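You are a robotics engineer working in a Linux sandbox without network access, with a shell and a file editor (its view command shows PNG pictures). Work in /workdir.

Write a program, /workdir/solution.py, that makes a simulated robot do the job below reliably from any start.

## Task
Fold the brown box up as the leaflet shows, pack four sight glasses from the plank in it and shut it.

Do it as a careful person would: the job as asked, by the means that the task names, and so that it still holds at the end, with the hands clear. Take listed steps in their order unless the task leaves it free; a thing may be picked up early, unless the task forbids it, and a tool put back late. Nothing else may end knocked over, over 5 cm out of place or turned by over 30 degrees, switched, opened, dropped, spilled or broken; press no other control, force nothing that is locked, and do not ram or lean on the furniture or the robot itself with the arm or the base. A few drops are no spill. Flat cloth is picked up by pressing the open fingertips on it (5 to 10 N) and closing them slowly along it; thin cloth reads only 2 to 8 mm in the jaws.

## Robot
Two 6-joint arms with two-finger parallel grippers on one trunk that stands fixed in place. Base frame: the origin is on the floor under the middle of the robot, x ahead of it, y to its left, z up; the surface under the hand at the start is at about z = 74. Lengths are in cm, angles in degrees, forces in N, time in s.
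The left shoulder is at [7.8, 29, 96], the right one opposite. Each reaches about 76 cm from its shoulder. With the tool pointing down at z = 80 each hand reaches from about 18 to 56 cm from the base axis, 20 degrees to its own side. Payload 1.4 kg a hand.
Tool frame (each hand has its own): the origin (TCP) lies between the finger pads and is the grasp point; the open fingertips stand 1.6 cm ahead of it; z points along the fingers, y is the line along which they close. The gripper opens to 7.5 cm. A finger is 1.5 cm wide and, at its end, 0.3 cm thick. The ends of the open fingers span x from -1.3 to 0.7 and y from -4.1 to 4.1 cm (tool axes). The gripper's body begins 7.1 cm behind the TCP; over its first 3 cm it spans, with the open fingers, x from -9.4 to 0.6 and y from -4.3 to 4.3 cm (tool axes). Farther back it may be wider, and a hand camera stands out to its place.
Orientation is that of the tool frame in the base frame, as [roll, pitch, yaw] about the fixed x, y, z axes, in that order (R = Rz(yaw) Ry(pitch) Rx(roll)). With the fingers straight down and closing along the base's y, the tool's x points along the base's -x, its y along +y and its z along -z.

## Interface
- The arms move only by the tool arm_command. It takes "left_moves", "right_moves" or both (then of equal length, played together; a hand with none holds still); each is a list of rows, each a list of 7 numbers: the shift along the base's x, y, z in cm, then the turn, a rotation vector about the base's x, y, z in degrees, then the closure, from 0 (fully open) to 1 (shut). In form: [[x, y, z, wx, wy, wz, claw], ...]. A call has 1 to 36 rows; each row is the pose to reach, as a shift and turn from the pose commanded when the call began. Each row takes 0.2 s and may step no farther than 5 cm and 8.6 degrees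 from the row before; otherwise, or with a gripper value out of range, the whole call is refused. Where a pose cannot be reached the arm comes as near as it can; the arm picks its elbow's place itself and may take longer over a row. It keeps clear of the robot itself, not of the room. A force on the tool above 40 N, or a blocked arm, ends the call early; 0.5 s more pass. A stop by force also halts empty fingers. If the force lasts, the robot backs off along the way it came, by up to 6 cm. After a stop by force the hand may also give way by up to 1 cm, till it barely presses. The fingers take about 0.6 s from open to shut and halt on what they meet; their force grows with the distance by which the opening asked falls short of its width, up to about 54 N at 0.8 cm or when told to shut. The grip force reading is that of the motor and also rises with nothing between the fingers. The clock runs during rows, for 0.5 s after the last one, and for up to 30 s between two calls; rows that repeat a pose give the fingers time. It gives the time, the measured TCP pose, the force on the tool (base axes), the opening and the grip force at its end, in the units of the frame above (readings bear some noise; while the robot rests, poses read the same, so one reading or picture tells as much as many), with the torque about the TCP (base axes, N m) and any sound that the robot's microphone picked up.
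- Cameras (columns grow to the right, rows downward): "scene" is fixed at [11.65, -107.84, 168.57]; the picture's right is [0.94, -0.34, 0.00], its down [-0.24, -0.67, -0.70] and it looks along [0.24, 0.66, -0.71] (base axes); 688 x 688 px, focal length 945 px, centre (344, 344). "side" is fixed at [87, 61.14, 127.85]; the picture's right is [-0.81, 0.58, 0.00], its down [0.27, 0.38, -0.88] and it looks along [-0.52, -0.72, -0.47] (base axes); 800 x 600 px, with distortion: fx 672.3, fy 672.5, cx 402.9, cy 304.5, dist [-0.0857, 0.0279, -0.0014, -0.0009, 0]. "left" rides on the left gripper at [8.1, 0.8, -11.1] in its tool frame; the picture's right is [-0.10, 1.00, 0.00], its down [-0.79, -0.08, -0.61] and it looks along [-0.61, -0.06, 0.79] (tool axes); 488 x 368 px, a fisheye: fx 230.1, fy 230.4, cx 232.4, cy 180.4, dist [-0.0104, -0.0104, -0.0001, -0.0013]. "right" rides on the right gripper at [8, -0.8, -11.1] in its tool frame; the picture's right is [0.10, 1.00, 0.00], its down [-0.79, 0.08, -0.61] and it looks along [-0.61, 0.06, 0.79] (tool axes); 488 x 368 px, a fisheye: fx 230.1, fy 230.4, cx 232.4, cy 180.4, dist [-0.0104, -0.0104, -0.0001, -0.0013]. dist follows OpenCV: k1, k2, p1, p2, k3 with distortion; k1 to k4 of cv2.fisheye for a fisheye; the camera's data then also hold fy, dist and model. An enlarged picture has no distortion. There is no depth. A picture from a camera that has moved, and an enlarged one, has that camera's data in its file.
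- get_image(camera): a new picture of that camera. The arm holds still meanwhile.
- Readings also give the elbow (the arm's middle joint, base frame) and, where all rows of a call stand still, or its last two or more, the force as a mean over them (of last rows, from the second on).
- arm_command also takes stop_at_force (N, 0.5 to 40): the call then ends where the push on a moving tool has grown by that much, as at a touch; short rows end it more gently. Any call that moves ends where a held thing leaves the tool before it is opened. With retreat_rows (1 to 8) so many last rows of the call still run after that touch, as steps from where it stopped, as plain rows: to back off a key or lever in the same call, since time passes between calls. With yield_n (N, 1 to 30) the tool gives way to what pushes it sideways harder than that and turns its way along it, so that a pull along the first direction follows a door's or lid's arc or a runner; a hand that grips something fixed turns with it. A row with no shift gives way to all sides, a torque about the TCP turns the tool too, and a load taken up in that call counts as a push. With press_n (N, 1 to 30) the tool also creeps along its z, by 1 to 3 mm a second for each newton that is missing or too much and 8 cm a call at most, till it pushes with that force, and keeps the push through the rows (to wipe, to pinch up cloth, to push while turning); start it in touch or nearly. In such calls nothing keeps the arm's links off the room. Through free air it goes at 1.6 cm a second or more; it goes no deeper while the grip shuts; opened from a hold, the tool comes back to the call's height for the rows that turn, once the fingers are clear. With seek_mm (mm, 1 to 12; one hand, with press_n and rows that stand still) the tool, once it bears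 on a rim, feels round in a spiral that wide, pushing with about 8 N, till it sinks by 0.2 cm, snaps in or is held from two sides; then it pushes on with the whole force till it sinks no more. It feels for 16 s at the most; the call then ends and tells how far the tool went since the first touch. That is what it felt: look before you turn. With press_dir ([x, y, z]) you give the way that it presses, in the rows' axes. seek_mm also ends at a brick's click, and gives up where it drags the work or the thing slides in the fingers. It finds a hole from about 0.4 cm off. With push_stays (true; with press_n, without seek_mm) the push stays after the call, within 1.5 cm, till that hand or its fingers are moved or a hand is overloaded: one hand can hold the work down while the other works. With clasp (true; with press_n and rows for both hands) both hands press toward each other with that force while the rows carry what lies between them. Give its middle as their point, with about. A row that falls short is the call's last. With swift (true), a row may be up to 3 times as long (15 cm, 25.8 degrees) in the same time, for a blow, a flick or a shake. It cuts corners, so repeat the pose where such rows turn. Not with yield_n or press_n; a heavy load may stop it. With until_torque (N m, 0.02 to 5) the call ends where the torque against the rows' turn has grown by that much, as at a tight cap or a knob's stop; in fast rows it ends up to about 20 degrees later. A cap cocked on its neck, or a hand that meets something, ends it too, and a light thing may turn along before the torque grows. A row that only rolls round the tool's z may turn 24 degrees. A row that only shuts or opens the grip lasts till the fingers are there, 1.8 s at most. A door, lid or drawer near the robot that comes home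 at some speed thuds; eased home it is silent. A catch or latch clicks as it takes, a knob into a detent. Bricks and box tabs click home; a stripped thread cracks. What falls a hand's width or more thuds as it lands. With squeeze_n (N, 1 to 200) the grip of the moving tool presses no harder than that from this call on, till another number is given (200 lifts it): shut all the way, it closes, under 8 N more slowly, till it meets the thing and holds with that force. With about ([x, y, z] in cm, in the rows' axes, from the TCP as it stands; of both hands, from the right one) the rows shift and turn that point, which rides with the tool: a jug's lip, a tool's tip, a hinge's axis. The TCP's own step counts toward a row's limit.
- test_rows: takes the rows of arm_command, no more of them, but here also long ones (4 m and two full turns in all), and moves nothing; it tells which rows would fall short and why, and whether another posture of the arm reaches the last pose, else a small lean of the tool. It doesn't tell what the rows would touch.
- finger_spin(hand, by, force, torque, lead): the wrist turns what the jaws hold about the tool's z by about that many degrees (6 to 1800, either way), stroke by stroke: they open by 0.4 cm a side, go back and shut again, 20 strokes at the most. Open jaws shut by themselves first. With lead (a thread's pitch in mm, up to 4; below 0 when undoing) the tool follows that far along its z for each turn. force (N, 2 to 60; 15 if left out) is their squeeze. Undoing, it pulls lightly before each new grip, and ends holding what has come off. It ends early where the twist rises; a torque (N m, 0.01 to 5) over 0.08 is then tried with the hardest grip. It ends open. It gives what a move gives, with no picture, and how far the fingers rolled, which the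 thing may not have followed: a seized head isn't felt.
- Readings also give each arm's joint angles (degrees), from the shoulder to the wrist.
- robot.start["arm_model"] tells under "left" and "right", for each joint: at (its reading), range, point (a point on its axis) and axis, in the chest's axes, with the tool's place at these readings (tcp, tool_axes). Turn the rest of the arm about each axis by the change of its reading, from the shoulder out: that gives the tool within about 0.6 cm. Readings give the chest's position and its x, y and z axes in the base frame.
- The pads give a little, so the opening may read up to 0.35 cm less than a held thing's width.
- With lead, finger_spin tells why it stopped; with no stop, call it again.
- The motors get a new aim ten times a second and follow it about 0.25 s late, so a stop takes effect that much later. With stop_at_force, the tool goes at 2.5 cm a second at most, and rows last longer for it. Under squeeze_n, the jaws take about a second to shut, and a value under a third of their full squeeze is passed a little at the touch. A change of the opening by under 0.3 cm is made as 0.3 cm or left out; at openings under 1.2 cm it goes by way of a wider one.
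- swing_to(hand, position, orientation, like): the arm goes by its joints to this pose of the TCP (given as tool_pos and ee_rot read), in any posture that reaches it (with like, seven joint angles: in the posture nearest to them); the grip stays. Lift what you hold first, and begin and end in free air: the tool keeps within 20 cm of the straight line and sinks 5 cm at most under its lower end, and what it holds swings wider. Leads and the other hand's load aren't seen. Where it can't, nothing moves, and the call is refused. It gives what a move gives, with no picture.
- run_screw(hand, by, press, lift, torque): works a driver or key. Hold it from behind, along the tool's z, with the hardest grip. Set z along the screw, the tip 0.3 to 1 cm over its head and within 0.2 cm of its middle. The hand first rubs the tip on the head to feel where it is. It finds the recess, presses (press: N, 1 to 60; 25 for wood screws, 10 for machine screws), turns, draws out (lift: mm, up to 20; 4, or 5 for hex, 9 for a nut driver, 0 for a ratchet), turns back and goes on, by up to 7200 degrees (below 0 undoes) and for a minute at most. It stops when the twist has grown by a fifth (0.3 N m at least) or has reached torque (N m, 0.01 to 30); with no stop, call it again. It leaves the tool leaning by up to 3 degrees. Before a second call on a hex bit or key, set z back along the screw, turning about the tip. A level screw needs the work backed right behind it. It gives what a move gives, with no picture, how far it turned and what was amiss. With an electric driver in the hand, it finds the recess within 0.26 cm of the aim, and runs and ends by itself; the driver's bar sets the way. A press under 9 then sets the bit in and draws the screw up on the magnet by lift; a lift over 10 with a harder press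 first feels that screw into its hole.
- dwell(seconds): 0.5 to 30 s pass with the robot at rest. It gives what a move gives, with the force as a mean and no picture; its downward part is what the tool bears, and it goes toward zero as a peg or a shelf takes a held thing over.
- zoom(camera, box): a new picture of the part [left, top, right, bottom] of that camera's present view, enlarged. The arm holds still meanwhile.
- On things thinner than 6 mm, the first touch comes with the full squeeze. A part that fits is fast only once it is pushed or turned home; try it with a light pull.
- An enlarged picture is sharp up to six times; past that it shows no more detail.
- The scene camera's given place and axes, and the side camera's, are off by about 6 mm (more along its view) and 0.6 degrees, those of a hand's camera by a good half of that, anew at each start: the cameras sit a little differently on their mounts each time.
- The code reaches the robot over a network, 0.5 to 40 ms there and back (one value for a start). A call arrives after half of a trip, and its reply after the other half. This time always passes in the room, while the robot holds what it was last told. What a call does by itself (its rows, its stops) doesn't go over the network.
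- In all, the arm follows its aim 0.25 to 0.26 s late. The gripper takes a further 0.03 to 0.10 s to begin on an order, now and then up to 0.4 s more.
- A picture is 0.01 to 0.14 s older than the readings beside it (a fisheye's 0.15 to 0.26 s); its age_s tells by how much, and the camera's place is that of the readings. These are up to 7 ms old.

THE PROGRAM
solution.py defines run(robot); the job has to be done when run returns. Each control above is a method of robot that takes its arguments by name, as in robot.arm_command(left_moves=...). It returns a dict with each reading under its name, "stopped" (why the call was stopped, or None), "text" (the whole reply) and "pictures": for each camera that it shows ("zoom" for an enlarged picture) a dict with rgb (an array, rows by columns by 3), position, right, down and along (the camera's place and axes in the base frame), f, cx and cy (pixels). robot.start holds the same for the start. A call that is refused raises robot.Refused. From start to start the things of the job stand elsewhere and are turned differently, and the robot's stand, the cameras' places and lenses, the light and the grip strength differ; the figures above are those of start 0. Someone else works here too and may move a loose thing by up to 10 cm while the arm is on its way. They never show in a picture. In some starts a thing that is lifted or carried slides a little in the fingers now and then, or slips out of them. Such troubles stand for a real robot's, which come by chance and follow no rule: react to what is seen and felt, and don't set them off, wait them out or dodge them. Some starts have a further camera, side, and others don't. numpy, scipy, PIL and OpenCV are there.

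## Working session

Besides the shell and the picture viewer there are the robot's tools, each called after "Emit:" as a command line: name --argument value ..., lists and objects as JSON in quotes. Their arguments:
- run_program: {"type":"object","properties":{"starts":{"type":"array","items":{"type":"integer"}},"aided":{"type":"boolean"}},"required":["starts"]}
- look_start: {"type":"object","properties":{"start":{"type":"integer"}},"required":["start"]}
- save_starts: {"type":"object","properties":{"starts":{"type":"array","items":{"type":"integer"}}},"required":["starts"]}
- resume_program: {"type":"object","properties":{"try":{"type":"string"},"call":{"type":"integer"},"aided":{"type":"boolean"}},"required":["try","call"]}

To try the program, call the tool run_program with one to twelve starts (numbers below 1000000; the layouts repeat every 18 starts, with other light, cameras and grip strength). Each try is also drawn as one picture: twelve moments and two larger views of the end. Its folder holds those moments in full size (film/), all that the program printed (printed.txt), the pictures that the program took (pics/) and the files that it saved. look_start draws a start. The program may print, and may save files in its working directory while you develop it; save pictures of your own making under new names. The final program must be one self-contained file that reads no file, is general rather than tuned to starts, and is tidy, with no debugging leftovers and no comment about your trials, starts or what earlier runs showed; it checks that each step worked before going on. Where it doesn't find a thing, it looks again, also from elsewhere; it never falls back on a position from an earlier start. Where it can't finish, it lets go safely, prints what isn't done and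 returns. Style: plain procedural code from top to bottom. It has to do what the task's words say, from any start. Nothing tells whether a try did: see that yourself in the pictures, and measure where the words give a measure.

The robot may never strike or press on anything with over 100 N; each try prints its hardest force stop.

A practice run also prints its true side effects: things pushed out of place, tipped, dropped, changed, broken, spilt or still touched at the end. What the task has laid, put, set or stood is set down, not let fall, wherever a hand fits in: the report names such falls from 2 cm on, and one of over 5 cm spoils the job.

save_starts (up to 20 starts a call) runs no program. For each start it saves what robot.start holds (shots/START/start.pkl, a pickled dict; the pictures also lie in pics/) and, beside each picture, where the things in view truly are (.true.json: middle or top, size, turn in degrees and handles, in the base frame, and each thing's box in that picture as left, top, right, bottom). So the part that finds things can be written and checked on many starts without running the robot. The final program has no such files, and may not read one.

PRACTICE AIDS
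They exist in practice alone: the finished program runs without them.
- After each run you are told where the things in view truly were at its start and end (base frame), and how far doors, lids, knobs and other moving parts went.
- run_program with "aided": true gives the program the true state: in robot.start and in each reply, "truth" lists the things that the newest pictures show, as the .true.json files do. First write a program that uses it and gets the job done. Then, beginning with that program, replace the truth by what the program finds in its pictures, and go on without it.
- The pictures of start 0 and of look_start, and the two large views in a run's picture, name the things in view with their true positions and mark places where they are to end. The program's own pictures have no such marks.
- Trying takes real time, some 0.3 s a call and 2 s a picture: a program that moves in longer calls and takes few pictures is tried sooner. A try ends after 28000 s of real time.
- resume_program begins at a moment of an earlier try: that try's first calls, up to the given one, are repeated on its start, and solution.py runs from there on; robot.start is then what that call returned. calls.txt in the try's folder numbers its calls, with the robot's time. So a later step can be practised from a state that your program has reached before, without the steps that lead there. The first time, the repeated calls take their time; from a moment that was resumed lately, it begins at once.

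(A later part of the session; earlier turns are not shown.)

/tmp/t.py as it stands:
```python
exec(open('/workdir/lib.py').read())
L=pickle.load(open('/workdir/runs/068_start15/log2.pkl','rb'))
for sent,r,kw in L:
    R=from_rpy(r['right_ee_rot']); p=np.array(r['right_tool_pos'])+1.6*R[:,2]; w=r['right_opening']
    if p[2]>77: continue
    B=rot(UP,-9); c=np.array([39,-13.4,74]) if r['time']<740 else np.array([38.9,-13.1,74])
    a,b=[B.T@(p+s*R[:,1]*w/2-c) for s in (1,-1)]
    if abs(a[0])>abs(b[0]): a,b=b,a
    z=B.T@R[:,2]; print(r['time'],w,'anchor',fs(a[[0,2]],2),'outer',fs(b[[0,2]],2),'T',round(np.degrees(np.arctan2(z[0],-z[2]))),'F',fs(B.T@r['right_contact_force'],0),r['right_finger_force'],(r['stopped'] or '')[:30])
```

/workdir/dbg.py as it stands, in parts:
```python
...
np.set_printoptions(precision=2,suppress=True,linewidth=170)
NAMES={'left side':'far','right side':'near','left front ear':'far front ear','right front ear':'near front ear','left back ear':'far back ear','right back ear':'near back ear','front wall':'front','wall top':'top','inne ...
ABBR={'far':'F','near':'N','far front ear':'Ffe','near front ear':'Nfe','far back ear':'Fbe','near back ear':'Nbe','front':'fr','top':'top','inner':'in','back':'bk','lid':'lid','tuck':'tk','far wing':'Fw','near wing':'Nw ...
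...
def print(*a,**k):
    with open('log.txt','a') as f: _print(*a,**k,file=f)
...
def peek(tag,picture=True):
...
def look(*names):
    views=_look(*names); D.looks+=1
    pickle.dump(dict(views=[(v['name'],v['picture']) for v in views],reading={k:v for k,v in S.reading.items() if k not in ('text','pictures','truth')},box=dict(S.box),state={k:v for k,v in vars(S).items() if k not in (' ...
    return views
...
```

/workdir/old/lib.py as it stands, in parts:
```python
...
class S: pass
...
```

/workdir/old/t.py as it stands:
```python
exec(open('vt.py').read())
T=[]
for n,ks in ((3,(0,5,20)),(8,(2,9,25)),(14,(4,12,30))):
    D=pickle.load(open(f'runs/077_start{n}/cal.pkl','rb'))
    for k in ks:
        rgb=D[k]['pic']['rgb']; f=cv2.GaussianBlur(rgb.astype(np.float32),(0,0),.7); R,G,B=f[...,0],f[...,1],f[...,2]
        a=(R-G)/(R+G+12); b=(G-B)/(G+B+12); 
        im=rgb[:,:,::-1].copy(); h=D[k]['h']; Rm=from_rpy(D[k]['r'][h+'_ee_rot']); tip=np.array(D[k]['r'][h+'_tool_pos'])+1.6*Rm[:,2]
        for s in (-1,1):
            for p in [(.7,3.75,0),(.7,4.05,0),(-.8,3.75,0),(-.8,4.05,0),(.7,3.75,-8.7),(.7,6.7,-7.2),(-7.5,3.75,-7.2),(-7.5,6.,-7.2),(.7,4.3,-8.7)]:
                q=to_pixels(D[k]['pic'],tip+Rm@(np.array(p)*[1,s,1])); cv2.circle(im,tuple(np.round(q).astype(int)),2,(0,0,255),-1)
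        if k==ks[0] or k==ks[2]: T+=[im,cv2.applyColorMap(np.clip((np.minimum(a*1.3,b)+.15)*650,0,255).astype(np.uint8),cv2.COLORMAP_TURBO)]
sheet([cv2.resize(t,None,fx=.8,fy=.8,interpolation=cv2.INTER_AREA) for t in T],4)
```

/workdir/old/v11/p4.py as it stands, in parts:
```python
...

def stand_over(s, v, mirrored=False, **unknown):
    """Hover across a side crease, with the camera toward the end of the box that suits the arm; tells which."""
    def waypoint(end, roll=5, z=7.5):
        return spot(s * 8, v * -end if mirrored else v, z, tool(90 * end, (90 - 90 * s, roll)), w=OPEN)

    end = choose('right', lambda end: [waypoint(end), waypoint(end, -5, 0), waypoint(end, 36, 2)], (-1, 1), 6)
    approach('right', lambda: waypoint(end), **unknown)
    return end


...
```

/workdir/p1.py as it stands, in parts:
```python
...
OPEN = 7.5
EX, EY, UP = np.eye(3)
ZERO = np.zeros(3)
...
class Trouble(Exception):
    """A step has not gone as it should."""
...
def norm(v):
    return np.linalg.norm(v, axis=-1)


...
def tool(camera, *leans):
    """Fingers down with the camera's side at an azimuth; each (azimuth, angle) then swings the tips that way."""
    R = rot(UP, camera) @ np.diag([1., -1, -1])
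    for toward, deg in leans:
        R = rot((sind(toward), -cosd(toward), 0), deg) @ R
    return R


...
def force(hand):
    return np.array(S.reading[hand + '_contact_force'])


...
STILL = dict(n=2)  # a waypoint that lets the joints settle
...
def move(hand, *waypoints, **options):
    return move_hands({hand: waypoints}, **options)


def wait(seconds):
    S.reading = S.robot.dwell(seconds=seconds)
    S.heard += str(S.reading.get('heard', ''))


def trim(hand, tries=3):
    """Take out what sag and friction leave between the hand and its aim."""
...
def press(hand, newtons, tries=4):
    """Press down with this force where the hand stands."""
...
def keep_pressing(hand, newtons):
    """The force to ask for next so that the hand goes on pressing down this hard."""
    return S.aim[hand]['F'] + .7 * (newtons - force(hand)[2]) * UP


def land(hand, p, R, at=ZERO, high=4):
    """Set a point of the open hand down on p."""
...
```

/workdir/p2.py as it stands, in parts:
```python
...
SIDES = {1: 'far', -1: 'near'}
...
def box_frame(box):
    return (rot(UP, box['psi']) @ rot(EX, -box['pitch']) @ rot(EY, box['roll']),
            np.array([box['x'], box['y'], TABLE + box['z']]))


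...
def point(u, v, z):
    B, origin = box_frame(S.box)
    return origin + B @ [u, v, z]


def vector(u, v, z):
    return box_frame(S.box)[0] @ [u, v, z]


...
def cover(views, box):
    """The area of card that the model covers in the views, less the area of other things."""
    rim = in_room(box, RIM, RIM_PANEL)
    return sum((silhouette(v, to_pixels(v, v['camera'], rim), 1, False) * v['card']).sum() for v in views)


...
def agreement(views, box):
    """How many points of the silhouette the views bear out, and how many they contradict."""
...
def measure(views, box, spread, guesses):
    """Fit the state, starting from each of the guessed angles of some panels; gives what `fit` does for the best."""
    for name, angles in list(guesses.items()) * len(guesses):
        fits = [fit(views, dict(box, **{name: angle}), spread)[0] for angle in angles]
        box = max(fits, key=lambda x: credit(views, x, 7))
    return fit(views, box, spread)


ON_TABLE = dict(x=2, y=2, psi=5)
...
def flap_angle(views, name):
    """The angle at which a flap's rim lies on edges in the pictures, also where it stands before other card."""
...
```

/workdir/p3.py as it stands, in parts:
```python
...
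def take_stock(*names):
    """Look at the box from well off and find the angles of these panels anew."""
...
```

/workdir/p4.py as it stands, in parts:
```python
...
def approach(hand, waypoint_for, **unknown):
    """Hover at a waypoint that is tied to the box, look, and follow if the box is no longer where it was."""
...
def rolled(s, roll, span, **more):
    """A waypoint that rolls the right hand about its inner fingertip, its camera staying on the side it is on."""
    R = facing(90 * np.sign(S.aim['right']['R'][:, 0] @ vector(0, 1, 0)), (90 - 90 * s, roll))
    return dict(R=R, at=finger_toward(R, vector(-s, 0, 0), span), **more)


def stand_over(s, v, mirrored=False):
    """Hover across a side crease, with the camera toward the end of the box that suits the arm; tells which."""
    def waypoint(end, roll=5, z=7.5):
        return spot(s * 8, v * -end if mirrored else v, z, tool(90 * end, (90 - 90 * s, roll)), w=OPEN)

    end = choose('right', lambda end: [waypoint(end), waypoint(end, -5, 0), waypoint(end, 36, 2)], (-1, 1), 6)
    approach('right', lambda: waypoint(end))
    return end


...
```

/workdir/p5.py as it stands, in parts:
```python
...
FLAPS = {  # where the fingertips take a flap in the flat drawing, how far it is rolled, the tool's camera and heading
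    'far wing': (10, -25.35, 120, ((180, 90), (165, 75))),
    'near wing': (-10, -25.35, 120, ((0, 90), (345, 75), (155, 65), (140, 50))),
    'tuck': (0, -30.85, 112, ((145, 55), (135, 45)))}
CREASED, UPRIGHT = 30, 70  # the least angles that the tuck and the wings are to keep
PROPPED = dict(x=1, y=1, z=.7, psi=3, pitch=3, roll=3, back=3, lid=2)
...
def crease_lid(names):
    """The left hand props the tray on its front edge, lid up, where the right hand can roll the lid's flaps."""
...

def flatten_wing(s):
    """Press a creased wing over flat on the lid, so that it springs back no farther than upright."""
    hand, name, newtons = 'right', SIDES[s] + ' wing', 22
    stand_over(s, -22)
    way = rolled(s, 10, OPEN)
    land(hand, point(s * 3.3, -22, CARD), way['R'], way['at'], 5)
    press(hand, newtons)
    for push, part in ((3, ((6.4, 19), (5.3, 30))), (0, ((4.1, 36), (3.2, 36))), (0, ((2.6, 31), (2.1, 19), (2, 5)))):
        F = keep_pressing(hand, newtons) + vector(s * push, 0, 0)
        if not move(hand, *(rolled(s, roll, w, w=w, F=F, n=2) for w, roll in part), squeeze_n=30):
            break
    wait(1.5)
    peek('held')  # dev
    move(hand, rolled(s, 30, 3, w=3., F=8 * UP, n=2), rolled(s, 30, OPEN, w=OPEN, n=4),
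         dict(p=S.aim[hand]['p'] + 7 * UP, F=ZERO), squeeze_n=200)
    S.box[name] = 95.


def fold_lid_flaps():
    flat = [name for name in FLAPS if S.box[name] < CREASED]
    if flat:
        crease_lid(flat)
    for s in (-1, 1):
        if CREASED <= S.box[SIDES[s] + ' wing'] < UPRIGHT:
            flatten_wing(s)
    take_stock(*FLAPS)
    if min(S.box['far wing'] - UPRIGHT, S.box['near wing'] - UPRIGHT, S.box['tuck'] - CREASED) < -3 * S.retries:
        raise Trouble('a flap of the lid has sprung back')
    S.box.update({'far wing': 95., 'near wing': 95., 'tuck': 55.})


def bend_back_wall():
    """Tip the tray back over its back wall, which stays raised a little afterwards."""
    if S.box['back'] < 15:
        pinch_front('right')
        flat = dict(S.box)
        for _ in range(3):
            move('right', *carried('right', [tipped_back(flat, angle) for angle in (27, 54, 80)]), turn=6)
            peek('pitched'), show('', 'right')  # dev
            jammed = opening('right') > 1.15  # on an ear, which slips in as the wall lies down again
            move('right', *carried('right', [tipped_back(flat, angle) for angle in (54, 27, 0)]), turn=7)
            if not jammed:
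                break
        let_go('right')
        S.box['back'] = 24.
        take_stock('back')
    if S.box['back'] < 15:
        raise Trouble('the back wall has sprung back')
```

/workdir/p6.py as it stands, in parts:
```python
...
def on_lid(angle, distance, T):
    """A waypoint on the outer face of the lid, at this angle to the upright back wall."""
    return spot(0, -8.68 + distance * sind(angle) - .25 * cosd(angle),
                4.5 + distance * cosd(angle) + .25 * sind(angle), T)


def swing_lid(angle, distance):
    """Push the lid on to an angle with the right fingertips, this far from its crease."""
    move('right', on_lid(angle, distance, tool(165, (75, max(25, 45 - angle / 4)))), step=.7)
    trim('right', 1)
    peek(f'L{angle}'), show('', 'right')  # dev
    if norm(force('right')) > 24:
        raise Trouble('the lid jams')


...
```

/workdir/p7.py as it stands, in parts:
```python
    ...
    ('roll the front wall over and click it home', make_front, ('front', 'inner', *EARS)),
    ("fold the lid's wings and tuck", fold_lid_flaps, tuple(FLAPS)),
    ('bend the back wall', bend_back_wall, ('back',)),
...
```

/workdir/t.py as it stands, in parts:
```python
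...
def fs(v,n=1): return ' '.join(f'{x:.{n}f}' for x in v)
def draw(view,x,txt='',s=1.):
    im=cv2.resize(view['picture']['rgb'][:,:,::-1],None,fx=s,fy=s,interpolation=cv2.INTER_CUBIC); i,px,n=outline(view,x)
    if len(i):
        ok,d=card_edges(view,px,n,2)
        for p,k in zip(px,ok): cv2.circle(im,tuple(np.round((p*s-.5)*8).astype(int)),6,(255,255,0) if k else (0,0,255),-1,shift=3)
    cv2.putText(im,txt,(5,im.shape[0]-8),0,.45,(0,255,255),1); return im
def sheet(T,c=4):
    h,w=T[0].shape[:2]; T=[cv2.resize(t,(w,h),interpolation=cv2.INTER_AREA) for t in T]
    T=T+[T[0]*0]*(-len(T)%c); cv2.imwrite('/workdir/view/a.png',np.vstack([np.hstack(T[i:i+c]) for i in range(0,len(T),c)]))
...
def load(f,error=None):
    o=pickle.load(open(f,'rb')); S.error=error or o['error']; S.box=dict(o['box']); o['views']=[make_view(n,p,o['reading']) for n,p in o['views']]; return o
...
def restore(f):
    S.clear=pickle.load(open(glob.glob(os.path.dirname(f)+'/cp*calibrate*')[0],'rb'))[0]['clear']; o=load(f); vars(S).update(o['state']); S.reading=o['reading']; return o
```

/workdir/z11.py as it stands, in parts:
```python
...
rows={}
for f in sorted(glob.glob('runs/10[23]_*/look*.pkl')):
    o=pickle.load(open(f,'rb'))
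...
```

View /workdir/view/a.png

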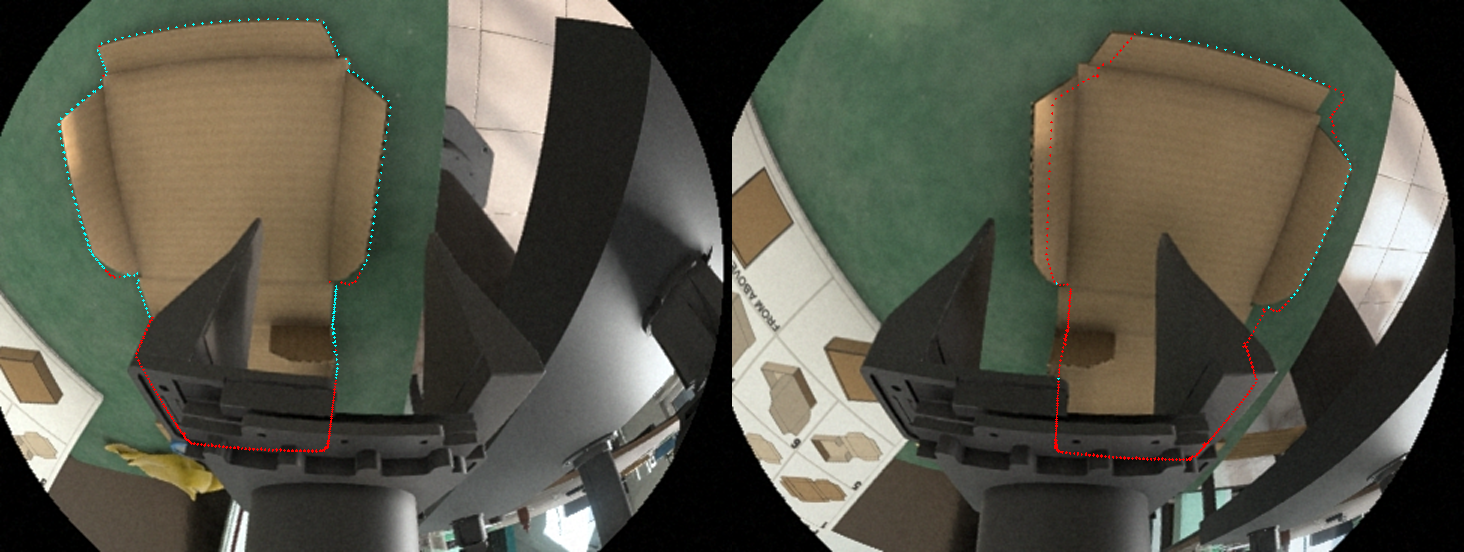

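```bash
cd /workdir; cat > z16.py <<'E'
exec(open('t.py').read())
from multiprocessing import Pool
def job(d):
    out=[]
    for f in sorted(glob.glob(d+'/look*.pkl')):
        w=pickle.load(open(f,'rb'))['where']
        if 'flatten_wing' in w:
            o=restore(f); V=o['views']
            if len(V)<2: continue
            t=o['stale']; names=('near wing','far wing'); 
            name=SIDES[int(np.sign(((S.aim['right']['p']-box_frame(S.box)[1])@box_frame(S.box)[0])[0]))]+' wing'
            b,_,sure=measure(V,S.box,{**ON_TABLE,name:15},{name:(30,60,95)})
            out.append(f"{name[0]} {t[name]:.0f}>{b[name]:.0f}"+' ?'*(not sure))
    return d[5:].replace('_start',' ')+': '+' | '.join(out[:7]) if out else None
with Pool(2) as p:
    for r in p.map(job,sorted(glob.glob('runs/105_start*')+glob.glob('runs/102_start26'))):
        if r: print(r)
E
time python3 z16.py; grep -B3 -A2 "not to be seen" runs/105_start{59,79,83}/log.txt | cut -c14-190
```

```text
102 26: n 58>60 | f 58>57 | n 96>94
105 57: n 59>61 | f 59>59
105 59: n 58>55 | f 58>57
105 67: n 59>88 | f 59>60
105 72: n 58>105 | f 58>58
105 73: n 57>93 | f 58>58
105 74: n 58>104 | f 58>58
105 76: n 58>61 | f 57>58
105 79: n 45>44 | f 59>59
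105 81: n 58>103 | f 58>59
105 83: n 54>54 | f 57>57 | f 43>45 | f 37>36
105 85: n 58>62 | f 59>60
105 89: n 58>61 | f 59>59
t59/log.txt-== see approach:1012 #575 t769 box 37.4 -9.7 -20 (e -0.91 -0.31 -0.1)
t59/log.txt-  pinch l 0.05 8.50 1.60 |e 0.1 0.2 0.0 |r -0 -1 0 |F 3 -1 1 | 0.86 51.1
t59/log.txt-far wing 10.3 [ 39.   2.   0. -22.  38.] [-1.  0.  0.]
t59/log.txt:Trouble: the box is not to be seen as it should be
t59/log.txt-['fold_lid_flaps:1530', 'crease_lid:1498', 'crease_flap:1477', 'see:1901', 'see:696']
t59/log.txt-== trouble #598 t801 box 37.8 -9.6 -13 (e -0.80 -0.40 0.0)

t79/log.txt-  near wing r -10.34 -25.38 0.08 |e -0.3 -0.0 -0.1 |r 1 -0 1 |F 0 -1 -1 | 0.24 28.5
t79/log.txt-== rolled #752 t1015 box 39.0 -10.5 -9 tilt 21 tk -15 Nw 118
t79/log.txt-tuck 10.5 [ 42. -16.   0.  -8.  37.] [-0.7  0.7 -0. ]
t79/log.txt:Trouble: the box is not to be seen as it should be
t79/log.txt-['fold_lid_flaps:1530', 'crease_lid:1498', 'crease_flap:1477', 'see:1901', 'see:696']
t79/log.txt-== trouble #773 t1049 box 37.4 -10.9 -9 (e 0.60 -1.10 1.0)

t83/log.txt-1.4 == on #619 t835 box 38.7 -17.5 -2 (e 0.36 0.25 -0.9) Ffe 92 top 23 in 110
t83/log.txt-== shut #621 t838 box 38.7 -17.5 -2 (e 0.36 0.25 -0.9) N 87 top 54 in 123
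t83/log.txt-   l -3.77 8.25 2.73 |e 0.2 -0.1 1.3 |r 0 -1 0 |F -6 2 22 | 0.84 31.3
t83/log.txt:Trouble: the box is not to be seen as it should be
t83/log.txt-['make_front:1397', 'click_tabs:1367', 'see:1901', 'see:696']
t83/log.txt-== trouble #634 t852 box 39.3 -17.1 -5 tilt 7 top 60 in 119
real	0m17.218s
user	0m31.038s
sys	0m0.871s
```

```bash
cd /workdir; cat > z16.py <<'E'
exec(open('t.py').read())
from multiprocessing import Pool
def job(d):
    out=[]
    for f in sorted(glob.glob(d+'/look*.pkl')):
        w=pickle.load(open(f,'rb'))['where']
        if 'flatten_wing' in w:
            o=restore(f); V=o['views']
            if len(V)<2: continue
            t=o['stale']; b0=dict(S.box); r=[]
            name=SIDES[int(np.sign(((S.aim['right']['p']-box_frame(S.box)[1])@box_frame(S.box)[0])[0]))]+' wing'
            for a in (95,72,58):
                S.box,_,sure=measure(V,{**b0,name:a},{**ON_TABLE,name:15},{})
                r.append(f"{S.box[name]:.0f}/{flap_angle(V,name):.0f}"+'?'*(not sure))
            out.append(f"{name[0]} {t[name]:.0f}> "+' '.join(r))
    return d[5:].replace('_start',' ')+': '+' | '.join(out[:7]) if out else None
with Pool(2) as p:
    for r in p.map(job,sorted(glob.glob('runs/105_start*')+glob.glob('runs/102_start26'))):
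        if r: print(r)
E
time python3 z16.py; sed -n 150,261p p2.py
```

```text
102 26: n 58> 101/60 61/60 59/60 | f 58> 58/56 57/56 57/56 | n 96> 94/96 69/96 67/96
105 57: n 59> 103/64 61/64 61/64 | f 59> 60/60 59/60 59/60
105 59: n 58> 97/60 56/60 55/60 | f 58> 64/56 57/56 57/56
105 67: n 59> 94/64 61/64 61/64 | f 59> 61/60 61/60 60/60
105 72: n 58> 103/64 60/64 60/64 | f 58> 58/60 58/60 58/60
105 73: n 57> 93/60 63/60 63/60 | f 58> 58/60 58/60 58/60
105 74: n 58> 103/60 61/60 61/60 | f 58> 58/60 58/60 58/60
105 76: n 58> 103/60 62/60 61/60 | f 57> 58/60 58/60 58/60
105 79: n 45> 99/48 59/48 45/48 | f 59> 60/60 59/60 59/60
105 81: n 58> 102/104 59/104 59/104 | f 58> 59/60 59/60 59/60
105 83: n 54> 103/60 55/52 55/56 | f 57> 62/24 58/24 58/44 | f 43> 56/48 46/48 45/48 | f 37> 53/36 46/36 36/36
105 85: n 58> 96/64 62/64 62/64 | f 59> 61/60 60/60 60/60
105 89: n 58> 93/64 70/64 61/64 | f 59> 61/60 60/60 59/60
    slopes = np.gradient(np.log(blur(picture['rgb'].mean(2), .8) + 12))[::-1]
    read = read_pose(name, reading) if name in HANDS else None
    return dict(name=name, picture=picture, read=read, camera=true_camera(name, picture, read, S.error[name]),
                brown=brown, colour=colour, blind=np.float32(blind), table=np.float32((red < -.07) & (yellow > 0)),
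                card=np.float32(np.where(blind, 0, np.where(brown > .55, 1, -1))),
                blue=np.clip((b - r) / 100, 0, 1) * (b > g + 8), slopes=slopes)


def look(*names):
    """Views from cameras, once the arms have come to rest."""
    wait(.5)
    return [make_view(name, S.robot.get_image(camera=name)['pictures'][name], S.reading) for name in names]


# ------------------------------------------------------------------------------- fitting the model to the pictures

def nudged(view, box):
    """The camera of a view with the small errors that a fit has allowed it."""
    d = [box.get((id(view), i), 0) for i in range(6)]
    return view['camera'][0] + d[:3], from_rotvec(d[3:]) @ view['camera'][1]


def silhouette(view, pixels, scale, with_edges):
    mask = np.zeros(np.multiply(view['brown'].shape, scale), np.uint8)
    corners = np.int32(np.round((scale * np.clip(pixels, -3000, 3000) - .5) * 16))
    for i in range(len(PANELS)):
        low, high = (corners[(RIM_PANEL == i) & (RIM[:, 2] == z)] for z in (0, CARD))
        cv2.fillPoly(mask, [low], 1, shift=4)
        cv2.fillPoly(mask, [high], 1, shift=4)
        for quad in np.stack([low, high, np.roll(high, 1, 0), np.roll(low, 1, 0)], 1) if with_edges else ():
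            cv2.fillConvexPoly(mask, quad, 1, shift=4)
    return mask.astype(np.float32)


def cover(views, box):
    """The area of card that the model covers in the views, less the area of other things."""
    rim = in_room(box, RIM, RIM_PANEL)
    return sum((silhouette(v, to_pixels(v, v['camera'], rim), 1, False) * v['card']).sum() for v in views)


def rim_in_view(view, box):
    """The rim points' pixels, the rim's normals there, and whether it is seen from the side."""
    camera = nudged(view, box)
    pixels = to_pixels(view, camera, in_room(box, RIM, RIM_PANEL))
    along = to_pixels(view, camera, in_room(box, RIM + .2 * RIM_WAY, RIM_PANEL)) - pixels
    return pixels, along[:, ::-1] * [1, -1] / (norm(along)[:, None] + 1e-9), norm(along) > .25


def outline(view, box):
    """The rim points on the model's silhouette: their numbers, pixels and outward normals."""
    pixels, normal, sideways = rim_in_view(view, box)
    probes = pixels[:, None] + normal[:, None] * np.array([-4, -1.2, 1.2, 4])[:, None]
    inside = sample(silhouette(view, pixels, 2, True), 2 * probes) > .5
    side = 1 * (inside[:, 1] & ~inside[:, 2] & ~inside[:, 3]) - (inside[:, 2] & ~inside[:, 1] & ~inside[:, 0])
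    shown = (pixels > 3).all(1) & (pixels < np.array(view['brown'].shape[::-1]) - 3).all(1)
    i = np.flatnonzero((side != 0) & shown & sideways)
    return i, pixels[i], normal[i] * side[i, None]


def card_edges(view, pixels, normals, reach):
    """Whether the card ends within reach along each normal, and where."""
    steps = np.arange(-reach - 3, reach + 3.6, .5)
    probes = pixels[:, None] + normals[:, None] * steps[:, None]
    brown, blind = sample(view['brown'], probes), sample(view['blind'], probes)
    j = np.arange(6, len(steps) - 7)
    inside, outside = np.maximum(brown[:, j - 3], brown[:, j - 5]), np.minimum(brown[:, j + 4], brown[:, j + 6])
    middle = (np.minimum(inside, 1.1) + outside) / 2
    ends = (inside > .7) & (outside < .45) & (brown[:, j] >= middle) & (brown[:, j + 1] < middle)
    ends &= np.minimum(blind[:, j + 4], blind[:, j + 7]) < .5
    at = steps[j] + .5 * (brown[:, j] - middle) / np.maximum(brown[:, j] - brown[:, j + 1], 1e-6)
    nearest = np.argmin(np.where(ends, np.abs(steps[j]), 1e3), 1)
    return ends.any(1), at[np.arange(len(pixels)), nearest]


def fit(views, box, spread, reaches=(14, 8, 5, 3, 3)):
    """Change the state, within its spread, till its silhouette lies on the card's edges.

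    Gives the state, the covariance of the entries in `spread`, and whether the views bear the state out.
    """
    spreads = {**spread, **{(id(v), i): .08 if i < 3 else .25 for v in views for i in range(6)}}
    names, sigma = list(spreads), np.array(list(spreads.values()), float)
    start = np.array([box.get(name, 0.) for name in names])
    values, firmness = start, np.diag(sigma ** -2)

    def state(values):
        return {**box, **dict(zip(names, values))}

    def misfit(values):
        x = state(values)
        return np.concatenate([np.sum((to_pixels(v, nudged(v, x), in_room(x, RIM[i], RIM_PANEL[i])) - to) * n, 1)
                               for v, i, to, n in found])

    for reach in reaches:
        found = []
        for view in views:
            i, pixels, normals = outline(view, state(values))
            if len(i):
                ok, at = card_edges(view, pixels, normals, reach)
                found.append((view, i[ok], (pixels + at[:, None] * normals)[ok], normals[ok]))
        if sum(len(f[1]) for f in found) < 10:
            break
        off = misfit(values)
        J = np.array([misfit(values + .05 * e) - off for e in np.eye(len(names))]).T / .05
        change, scale = np.zeros(len(names)), max(.6, reach / 4)
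        for _ in range(5):
            weight = (1 + ((off + J @ change) / scale) ** 2) ** -2 / (2 * scale) ** 2
            firmness = J.T @ (J * weight[:, None]) + np.diag(sigma ** -2)
            change = -np.linalg.solve(firmness, J.T @ (weight * off) + (values - start) / sigma ** 2)
        values = values + change
    good, bad = agreement(views, state(values))
    n = len(spread)
    return ({**box, **dict(zip(spread, values))}, np.linalg.inv(firmness)[:n, :n], good > 50 and bad < .2 * good)
real	0m41.558s
user	1m17.821s
sys	0m0.764s
```

```bash
cd /workdir; cat > z16.py <<'E'
exec(open('t.py').read())
from multiprocessing import Pool
def job(d):
    out=[]
    for f in sorted(glob.glob(d+'/look*.pkl')):
        w=pickle.load(open(f,'rb'))['where']
        if 'flatten_wing' in w:
            o=restore(f); V=o['views']
            if len(V)<2: continue
            t=o['stale']; b0=dict(S.box); r=[]
            name=SIDES[int(np.sign(((S.aim['right']['p']-box_frame(S.box)[1])@box_frame(S.box)[0])[0]))]+' wing'
            S.box,_,sure=measure(V,{**b0,name:95},{**ON_TABLE,name:15},{})
            R=[v for v in V if v['name']=='right']; A=np.arange(12,105,6)
            c=np.array([cover(R,{**S.box,name:a}) for a in A])
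            out.append(f"{name[0]} {t[name]:.0f}> {A[np.argmax(c+2*A)]}"+'?'*(not sure)+(' '+fs(c-c.max(),0) if t[name]>90 or 'start81' in d else ''))
    return d[5:].replace('_start',' ')+': '+' | '.join(out[:7]) if out else None
with Pool(2) as p:
    for r in p.map(job,sorted(glob.glob('runs/105_start*')+glob.glob('runs/102_start26')+glob.glob('runs/104_start6*'))):
        if r: print(r)
E
time python3 z16.py; cat > z17.py <<'E'
exec(open('t.py').read())
T=[]
for d,c in (('59',598),('79',773),('83',634)):
    fs_=[f for f in sorted(glob.glob(f'runs/105_start{d}/look*.pkl')) if int(f[-8:-4])<c]
    for f in fs_[-2:]:
        o=restore(f); V=o['views']; print(f,o['where'][-60:],len(V))
        if not V: continue
        sp={**ON_TABLE,**(PROPPED if 'crease' in o['where'] else {})}
        b,_,sure=measure(V,S.box,sp,{}); print('  ',sure,[(v['name'],agreement([v],b)) for v in V],fs([S.box[k] for k in PROPPED]),'>',fs([b[k] for k in PROPPED]))
        T+=[draw(v,b,d,1) for v in V]
sheet(T,4)
E
python3 z17.py
```

```text
102 26: n 58> 60 | f 58> 60 | n 96> 102 -1797 -1831 -1828 -1825 -1810 -1772 -1714 -1625 -1522 -1384 -1246 -1086 -834 -447 -9 0
104 60: n 57> 60 | f 59> 60
104 61: n 58> 66 | f 60> 60
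104 62: n 58> 60 | f 58> 60
104 65: n 56> 60 | f 59> 60
104 68: n 58> 66 | n 58> 66 | f 58> 60
105 57: n 59> 66 | f 59> 60
105 59: n 58> 60 | f 58> 60
105 67: n 59> 60 | f 59> 60
105 72: n 58> 66 | f 58> 60
105 73: n 57> 60 | f 58> 60
105 74: n 58> 60 | f 58> 60
105 76: n 58> 60 | f 57> 60
105 79: n 45> 54 | f 59> 60
105 81: n 58> 66 -1536 -1553 -1536 -1461 -1343 -1156 -903 -603 -262 0 -395 -874 -1393 -1933 -2531 -2479 | f 58> 60 -1573 -1565 -1499 -1391 -1209 -989 -684 -354 0 -312 -778 -1292 -1843 -2485 -2511 -2511
105 83: n 54> 60 | f 57> 18 | f 43> 48 | f 37> 36
105 85: n 58> 60 | f 59> 60
105 89: n 58> 60 | f 59> 60
runs/105_start59/look0589.pkl  crease_lid:1498 crease_flap:1477 see:1901 see:689 look:1897 3
   False [('left', (np.int64(97), np.int64(0))), ('right', (np.int64(0), np.int64(47))), ('scene', (np.int64(198), np.int64(77)))] 36.0 -4.2 5.7 -21.8 37.6 -0.0 0.0 0.0 > 36.2 -4.1 5.0 -21.2 35.7 0.6 0.1 0.0
runs/105_start59/look0590.pkl  crease_lid:1498 crease_flap:1477 see:1901 see:692 look:1897 0
runs/105_start79/look0764.pkl  crease_lid:1498 crease_flap:1477 see:1901 see:689 look:1897 3
   False [('left', (np.int64(30), np.int64(39))), ('right', (np.int64(178), np.int64(118))), ('scene', (np.int64(59), np.int64(155)))] 40.7 -22.8 5.6 -8.2 37.0 0.0 1.2 -1.4 > 41.6 -22.7 6.4 -8.7 37.4 -2.5 0.9 -1.4
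runs/105_start79/look0765.pkl  crease_lid:1498 crease_flap:1477 see:1901 see:692 look:1897 0
runs/105_start83/look0631.pkl 7 make_front:1397 click_tabs:1367 see:1901 see:689 look:1897 2
   False [('left', (np.int64(62), np.int64(69))), ('right', (np.int64(268), np.int64(99)))] 39.5 -14.0 0.0 -5.0 0.0 0.0 0.0 0.0 > 39.8 -16.8 0.0 -3.0 0.0 0.0 0.0 0.0
runs/105_start83/look0633.pkl 7 make_front:1397 click_tabs:1367 see:1901 see:692 look:1897 1
   False [('scene', (np.int64(151), np.int64(134)))] 39.5 -14.0 0.0 -5.0 0.0 0.0 0.0 0.0 > 40.0 -15.2 0.0 -5.3 0.0 0.0 0.0 0.0
real	0m7.696s
user	0m12.985s
sys	0m0.910s
```

View /workdir/view/a.png

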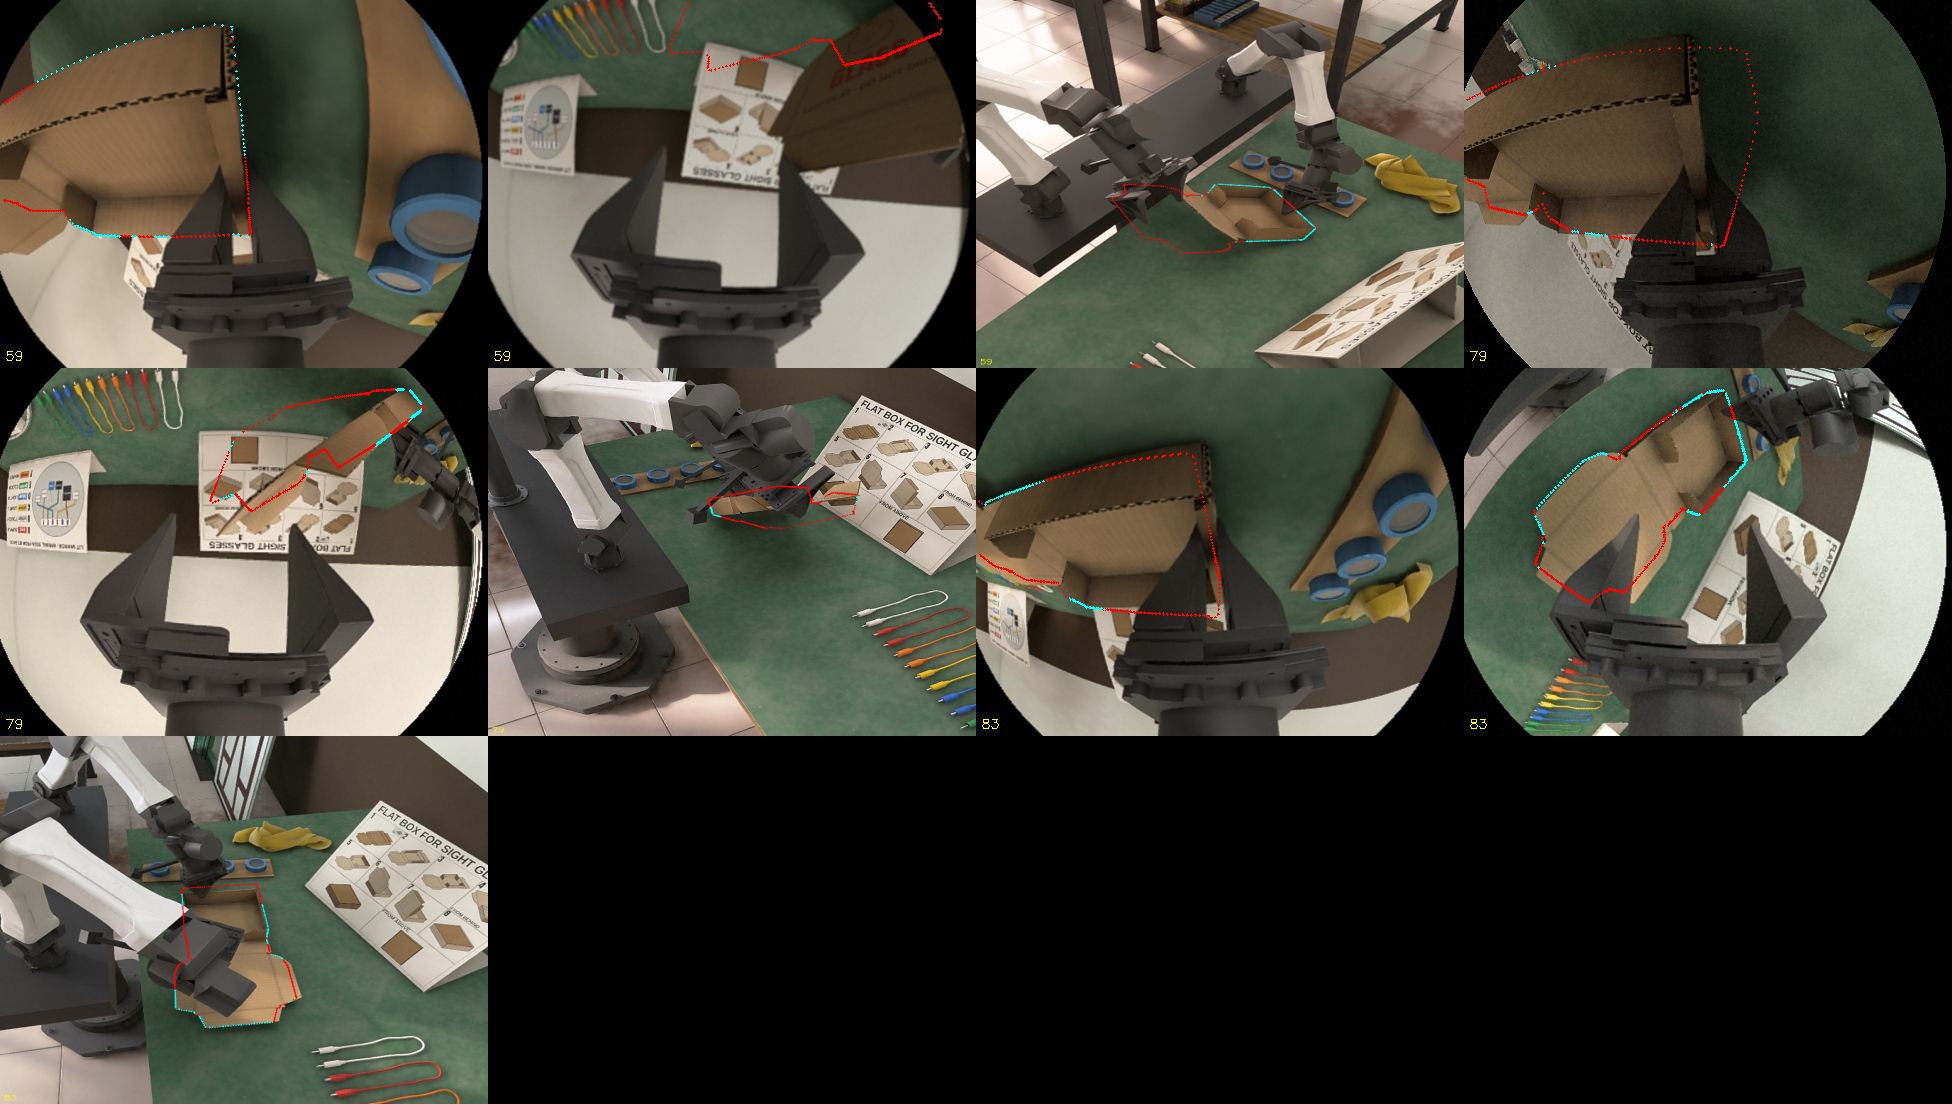

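```bash
cd /workdir; mkdir -p old/v15b; cp p?.py dbg.py old/v15b/; cat ed.py; cat > e3.py <<'E'
from ed import *
import re
s=open('p5.py').read()
a=s.index('def flatten_wing(s):'); b=s.index('def bend_back_wall():')
s=s[:a]+'''def flatten_wing(s):
    """Come at a creased wing from outside and press it over flat on the lid."""
    hand, newtons = 'right', 21
    way = rolled(s, 6, OPEN)
    move(hand, dict(way, p=point(s * 5, -22, 4.5), w=OPEN), STILL)
    trim(hand, 1)
    move(hand, dict(p=point(s * 5, -22, 1.4)), STILL, step=1.5)
    land(hand, point(s * 3.3, -22, CARD), way['R'], way['at'], 1)
    press(hand, newtons)
    for w, roll, push in ((6.4, 19, 3), (5.3, 30, 0), (4.1, 36, 0), (3.2, 36, 0), (2.6, 31, 0), (2.1, 19, 0), (2, 5, 0)):
        F = keep_pressing(hand, newtons) + vector(s * push, 0, 0)
        if not move(hand, rolled(s, roll, w, w=w, F=F, n=2), squeeze_n=30):
            break
    wait(1.5)
    peek('held')  # dev
    move(hand, rolled(s, 30, 3, w=3., F=8 * UP, n=2), rolled(s, 30, OPEN, w=OPEN, n=4),
         dict(p=S.aim[hand]['p'] + 7 * UP, F=ZERO), squeeze_n=200)


def stand_wing(s):
    """Press a wing over till a look from above shows that it springs back no farther than upright."""
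    name = SIDES[s] + ' wing'
    for _ in range(4):
        stand_over(s, -22, spread={name: 15})
        views = look('right')
        S.box[name] = max(np.arange(12., 97, 6), key=lambda x: cover(views, dict(S.box, **{name: x})) + 2 * x)
        peek('wing', False)  # dev
        if S.box[name] >= UPRIGHT - 3 * S.retries:
            return
        if S.box[name] < CREASED:
            break
        flatten_wing(s)
        S.box[name] = 95.
    raise Trouble(f'the {name} of the lid has sprung back')


def fold_lid_flaps():
    flat = [name for name in FLAPS if S.box[name] < CREASED]
    if flat:
        crease_lid(flat)
    for s in (-1, 1):
        stand_wing(s)
    take_stock('tuck')
    if S.box['tuck'] < CREASED - 3 * S.retries:
        raise Trouble('the tuck of the lid has sprung back')
    S.box.update({'far wing': 95., 'near wing': 95., 'tuck': 55.})


'''+s[b:]
s=s.replace("CREASED, UPRIGHT = 30, 70","CREASED, UPRIGHT = 30, 84")
open('p5.py','w').write(s)
s=open('p4.py').read()
s=s.replace("def stand_over(s, v, mirrored=False):","def stand_over(s, v, mirrored=False, **unknown):").replace("approach('right', lambda: waypoint(end))","approach('right', lambda: waypoint(end), **unknown)")
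open('p4.py','w').write(s)
s=open('p7.py').read()
s=s.replace("fold_lid_flaps, tuple(FLAPS))","fold_lid_flaps, ('back',))")
open('p7.py','w').write(s)
s=open('p6.py').read()
s=s.replace("""    move('right', on_lid(angle, distance, tool(165, (75, max(25, 45 - angle / 4)))), step=.7)
""","""    through = move('right', on_lid(angle, distance, tool(165, (75, max(25, 45 - angle / 4)))), step=.7)
""").replace("    if norm(force('right')) > 24:\n        raise Trouble('the lid jams')","    if not through or norm(force('right')) > 24:\n        raise Trouble('the lid jams')")
open('p6.py','w').write(s)
E
python3 e3.py; sed -i 's/^FORCE=.*/FORCE=lambda start:False/' dbg.py; ./mk.py final; awk 'length>120{print FILENAME":"FNR": "length}' solution.py; python3 -m pyflakes solution.py 2>&1 | head; sed -n 1,234p p1.py
```

```text
def sub(f,a,b):
    s=open('/workdir/'+f).read(); assert s.count(a)==1,(f,s.count(a),a); open('/workdir/'+f,'w').write(s.replace(a,b))
def between(f,a,b,new):
    """replace from the start of a up to the start of b"""
    s=open('/workdir/'+f).read(); assert s.count(a)==1,(f,s.count(a),a); i=s.index(a); j=s.index(b,i+1) if b else len(s); open('/workdir/'+f,'w').write(s[:i]+new+s[j:])
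solution.py:1495: 121
python3.13: No module named pyflakes
"""Fold the mailer box, pack four sight glasses in it and shut it.

Lengths are in cm, angles in degrees and forces in N. A hand's place is that of the point midway between its
fingertips. The box frame stands on the table under the middle of the base: u runs along the front wall, away from
the robot, v points to the front wall and z up. Directions in the table's plane are azimuths: 0 is +u, 90 is +v.
"""
import re
from contextlib import suppress
from itertools import product
from types import SimpleNamespace

import cv2
import numpy as np
from scipy.optimize import least_squares
from scipy.spatial import cKDTree
from scipy.spatial.distance import cdist
from scipy.spatial.transform import Rotation

TABLE = 74.0
OPEN = 7.5
EX, EY, UP = np.eye(3)
ZERO = np.zeros(3)
HANDS = ('left', 'right')
OTHER = {'left': 'right', 'right': 'left'}
S = SimpleNamespace()  # all that is known about the arms, the table and the box


class Trouble(Exception):
    """A step has not gone as it should."""


# ---------------------------------------------------------------------------------------------- vectors and turns

def sind(deg):
    return np.sin(np.radians(deg))


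def cosd(deg):
    return np.cos(np.radians(deg))


def norm(v):
    return np.linalg.norm(v, axis=-1)


def unit(v):
    return np.asarray(v, float) / norm(v)


def rot(axis, deg):
    """The turn about an axis by an angle, or by each of many."""
    x, y, z = unit(axis)
    K = np.array([[0, -z, y], [z, 0, -x], [-y, x, 0]])
    a = np.radians(deg)[..., None, None]
    return np.eye(3) + np.sin(a) * K + (1 - np.cos(a)) * (K @ K)


def rotvec(R):
    return Rotation.from_matrix(R).as_rotvec(degrees=True)


def from_rotvec(v):
    return Rotation.from_rotvec(v, degrees=True).as_matrix()


def tool(camera, *leans):
    """Fingers down with the camera's side at an azimuth; each (azimuth, angle) then swings the tips that way."""
    R = rot(UP, camera) @ np.diag([1., -1, -1])
    for toward, deg in leans:
        R = rot((sind(toward), -cosd(toward), 0), deg) @ R
    return R


# ------------------------------------------------------------------------------------------------ model of an arm

BASE = {'left': np.array([6., 30, 96]), 'right': np.array([6., -30, 96])}
MAST = np.array([-7., 0])
UPPER_ARM, FOREARM, ELBOW_KINK = 26.4, np.hypot(24.5, 6), np.degrees(np.arctan2(6, 24.5))
LOWEST = np.array([-140, -88, ELBOW_KINK + 5, -88, -88, -118.])
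HIGHEST = np.array([140, 118, 175, 88, 88, 118.])
STIFFNESS = np.array([260, 470, 330, 16, 18, 13.])  # of the joints, N m per radian
FRICTION = np.array([0, 0, 0, .6, .55, .6])  # how far it keeps the joints behind their motors
FLIP = np.diag([-1., 1, -1])
CAPSULES = [  # link (hand, wrist, forearm, upper arm), both ends, radius, the share of the opening that it moves by
    (0, (-.2, 0, -.4), (-1.2, 0, -6.6), .5, .5),
    (0, (-.2, 0, -.4), (-1.2, 0, -6.6), .5, -.5),
    (0, (-.5, 0, -7.6), (-9.5, 0, -7.6), 1.2, 0),
    (0, (1, 3.9, -10.3), (-9.5, 4.2, -8.9), .6, 0),
    (0, (1, -3.9, -10.3), (-9.5, -4.2, -8.9), .6, 0),
    (0, (-4.4, 0, -11.6), (-4.4, 0, -18.2), 2.9, 0),
    (0, (-2, 0, -12.8), (9, 0, -13.6), 1.2, 0),
    (1, (0, 0, 0), (.5, 0, -7.9), 3.3, 0),
    (1, (2.6, 0, -5), (7.2, 0, -7.1), 3.3, 0),
    (2, (-24.5, 0, .5), (.5, 0, 0), 4.1, 0),
    (3, (0, 0, 0), (0, 0, -26), 4.5, 0)]
BALL_AT = np.vstack([np.linspace(c[1], c[2], 8) for c in CAPSULES])
BALL_LINK, BALL_RADIUS, BALL_SHARE = (np.repeat([c[i] for c in CAPSULES], 8) for i in (0, 3, 4))


def links(hand, q):
    """For joint angles: the fingertips' place, the tool's axes, the joints' places and axes, the links' axes."""
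    q = np.asarray(q, float)
    plane = rot(UP, q[..., 0])
    upper = plane @ rot(EY, q[..., 1])
    fore = plane @ rot(EY, q[..., 1] + q[..., 2] - 90)
    wrist = plane @ rot(EY, q[..., 1] + q[..., 2] + q[..., 3] - 180)
    R = wrist @ rot(EX, q[..., 4]) @ rot(UP, q[..., 5]) @ FLIP
    shoulder = BASE[hand] + 2 * plane[..., 0]
    elbow = shoulder + UPPER_ARM * upper[..., 2]
    bend = elbow + fore @ [24.5, 0, 6]
    centre = bend - 7.4 * wrist[..., 2]
    places = np.stack([shoulder - 2 * plane[..., 0], shoulder, elbow, bend, centre, centre], -2)
    axes = np.stack([plane[..., 2], plane[..., 1], plane[..., 1], plane[..., 1], wrist[..., 0], -R[..., 2]], -2)
    return centre + R @ [4.4, 0, 18.23], R, places, axes, (wrist, fore, upper)


def solve(hand, p, R, least_bend=12):
    """Joint angles for a pose. Beyond reach the elbow's angle falls under the straight arm's."""
    d = p - R @ [4.4, 0, 18.23] - BASE[hand]
    q1 = np.degrees(np.arctan2(d[..., 1], d[..., 0]))
    M = rot(UP, -q1) @ R @ FLIP
    pitch = np.degrees(np.arctan2(M[..., 0, 2], M[..., 2, 2]))
    q5 = -np.degrees(np.arcsin(np.clip(M[..., 1, 2], -1, 1)))
    q6 = np.degrees(np.arctan2(M[..., 1, 0], M[..., 1, 1]))
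    r, z = norm(d[..., :2]) - 2 + 7.4 * sind(pitch), d[..., 2] + 7.4 * cosd(pitch)
    c = (r * r + z * z - UPPER_ARM ** 2 - FOREARM ** 2) / (2 * UPPER_ARM * FOREARM)
    bend = np.degrees(np.arccos(np.clip(c, -1, 1)) - np.arccosh(np.maximum(c, 1)))
    b = np.maximum(bend, least_bend)
    q2 = np.degrees(np.arctan2(r, z) - np.arctan2(FOREARM * sind(b), UPPER_ARM + FOREARM * cosd(b)))
    return np.stack([q1, q2, bend + ELBOW_KINK, pitch - q2 - b - ELBOW_KINK + 180, q5, q6], -1)


def motors_for(hand, p, R):
    """The motors' angles that truly bring the hand to a pose."""
    return solve(hand, p - S.error[hand][6:9], R) - S.error[hand][:6]


def pose_at(hand, q):
    """Where the hand truly is with the motors at these angles."""
    p, R = links(hand, q + S.error[hand][:6])[:2]
    return p + S.error[hand][6:9], R


def balls(hand, q, w, truly=True):
    """Centres of the balls that fill the arm: as it truly stands, or as the robot believes."""
    error = S.error[hand] * truly
    p, R, places, _, (wrist, fore, upper) = links(hand, q + error[:6])
    frames = np.stack([R, wrist, fore, upper], -3)[..., BALL_LINK, :, :]
    origins = np.stack([p, places[..., 3, :], places[..., 3, :], places[..., 2, :]], -2)[..., BALL_LINK, :]
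    return origins + np.einsum('...ij,...j->...i', frames, BALL_AT + w * BALL_SHARE[:, None] * EY) + error[6:9]


def shelf_gap(points):
    """How far points are from the shelf that carries the arms."""
    return norm(np.maximum(np.abs(points - [4.1, 0, 82.3]) - [12.2, 43, 2.6], 0))


def reach_room(hand, q):
    """How far a posture is from the joints' stops, from the straight arm and from the robot's body."""
    stops = np.minimum(q - LOWEST, HIGHEST - q).min(-1)
    stretch = (q[..., 2] - ELBOW_KINK - 12 + min(0, S.error[hand][2])) / 3
    b = balls(hand, q, 0, False)
    shelf_or_column = np.minimum(shelf_gap(b), norm(b[..., :2] - BASE[hand][:2]) - 4) - BALL_RADIUS
    mast = norm(b[..., :2] - MAST) - 4 - BALL_RADIUS
    return np.min([stops, stretch, shelf_or_column[..., BALL_LINK < 2].min(-1), mast.min(-1)], 0)


def arm_gap(hand, q, w):
    """The gap to the other arm."""
    other, gaps = OTHER[hand], []
    for truly in (True, False):
        mine = balls(hand, q, w, truly)
        d = cdist(mine.reshape(-1, 3), balls(other, S.motors[other], opening(other), truly)) - BALL_RADIUS
        gaps.append((d.min(1).reshape(mine.shape[:-1]) - BALL_RADIUS).min(-1))
    return np.minimum(*gaps)


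# ------------------------------------------------------------------------------------------------------- readings

def read_pose(hand, reading):
    R = Rotation.from_euler('xyz', reading[hand + '_ee_rot'], degrees=True).as_matrix()
    return np.array(reading[hand + '_tool_pos']) + 1.6 * R[:, 2], R


def pose(hand):
    return pose_at(hand, solve(hand, *read_pose(hand, S.reading), 0))


def here(hand):
    """Where the point of the tool that is being steered has got to."""
    p, R = pose(hand)
    return p + R @ S.aim[hand]['at']


def force(hand):
    return np.array(S.reading[hand + '_contact_force'])


def load_centre(hand):
    """Where the table bears the hand, from between its fingertips."""
    moment = 100 * np.array(S.reading[hand + '_moment']) + np.cross(-1.6 * pose(hand)[1][:, 2], force(hand))
    return np.cross(UP, moment) / max(5, force(hand)[2])


def opening(hand):
    return S.reading[hand + '_opening']


def grip(hand):
    return S.reading[hand + '_finger_force']


# --------------------------------------------------------------------------------------------------------- motion
# An aim is a dict: the point `at` of the tool is to be at p, with the tool's axes R and the opening w, while the
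# force F acts on it. `bias` is what the joints are given on top to overcome their friction. A waypoint holds the
# entries that change, and may ask for at least n rows.

STILL = dict(n=2)  # a waypoint that lets the joints settle


def take_over(hand, w):
    """Go on from where the hand is, as the robot does after a stop."""
    S.sent[hand] = read_pose(hand, S.reading)
    S.motors[hand] = solve(hand, *S.sent[hand], 0)
    S.lead[hand] = S.motors[hand], np.zeros(6)
    at = S.aim[hand]['at'] if hand in S.aim else ZERO
    p, R = pose(hand)
    S.aim[hand] = dict(p=p + R @ at, R=R, w=w, F=ZERO, at=at, bias=np.zeros(6))


def steer_by(hand, at):
    aim = S.aim[hand]
    S.aim[hand] = dict(aim, p=aim['p'] + aim['R'] @ (at - aim['at']), at=at)
```

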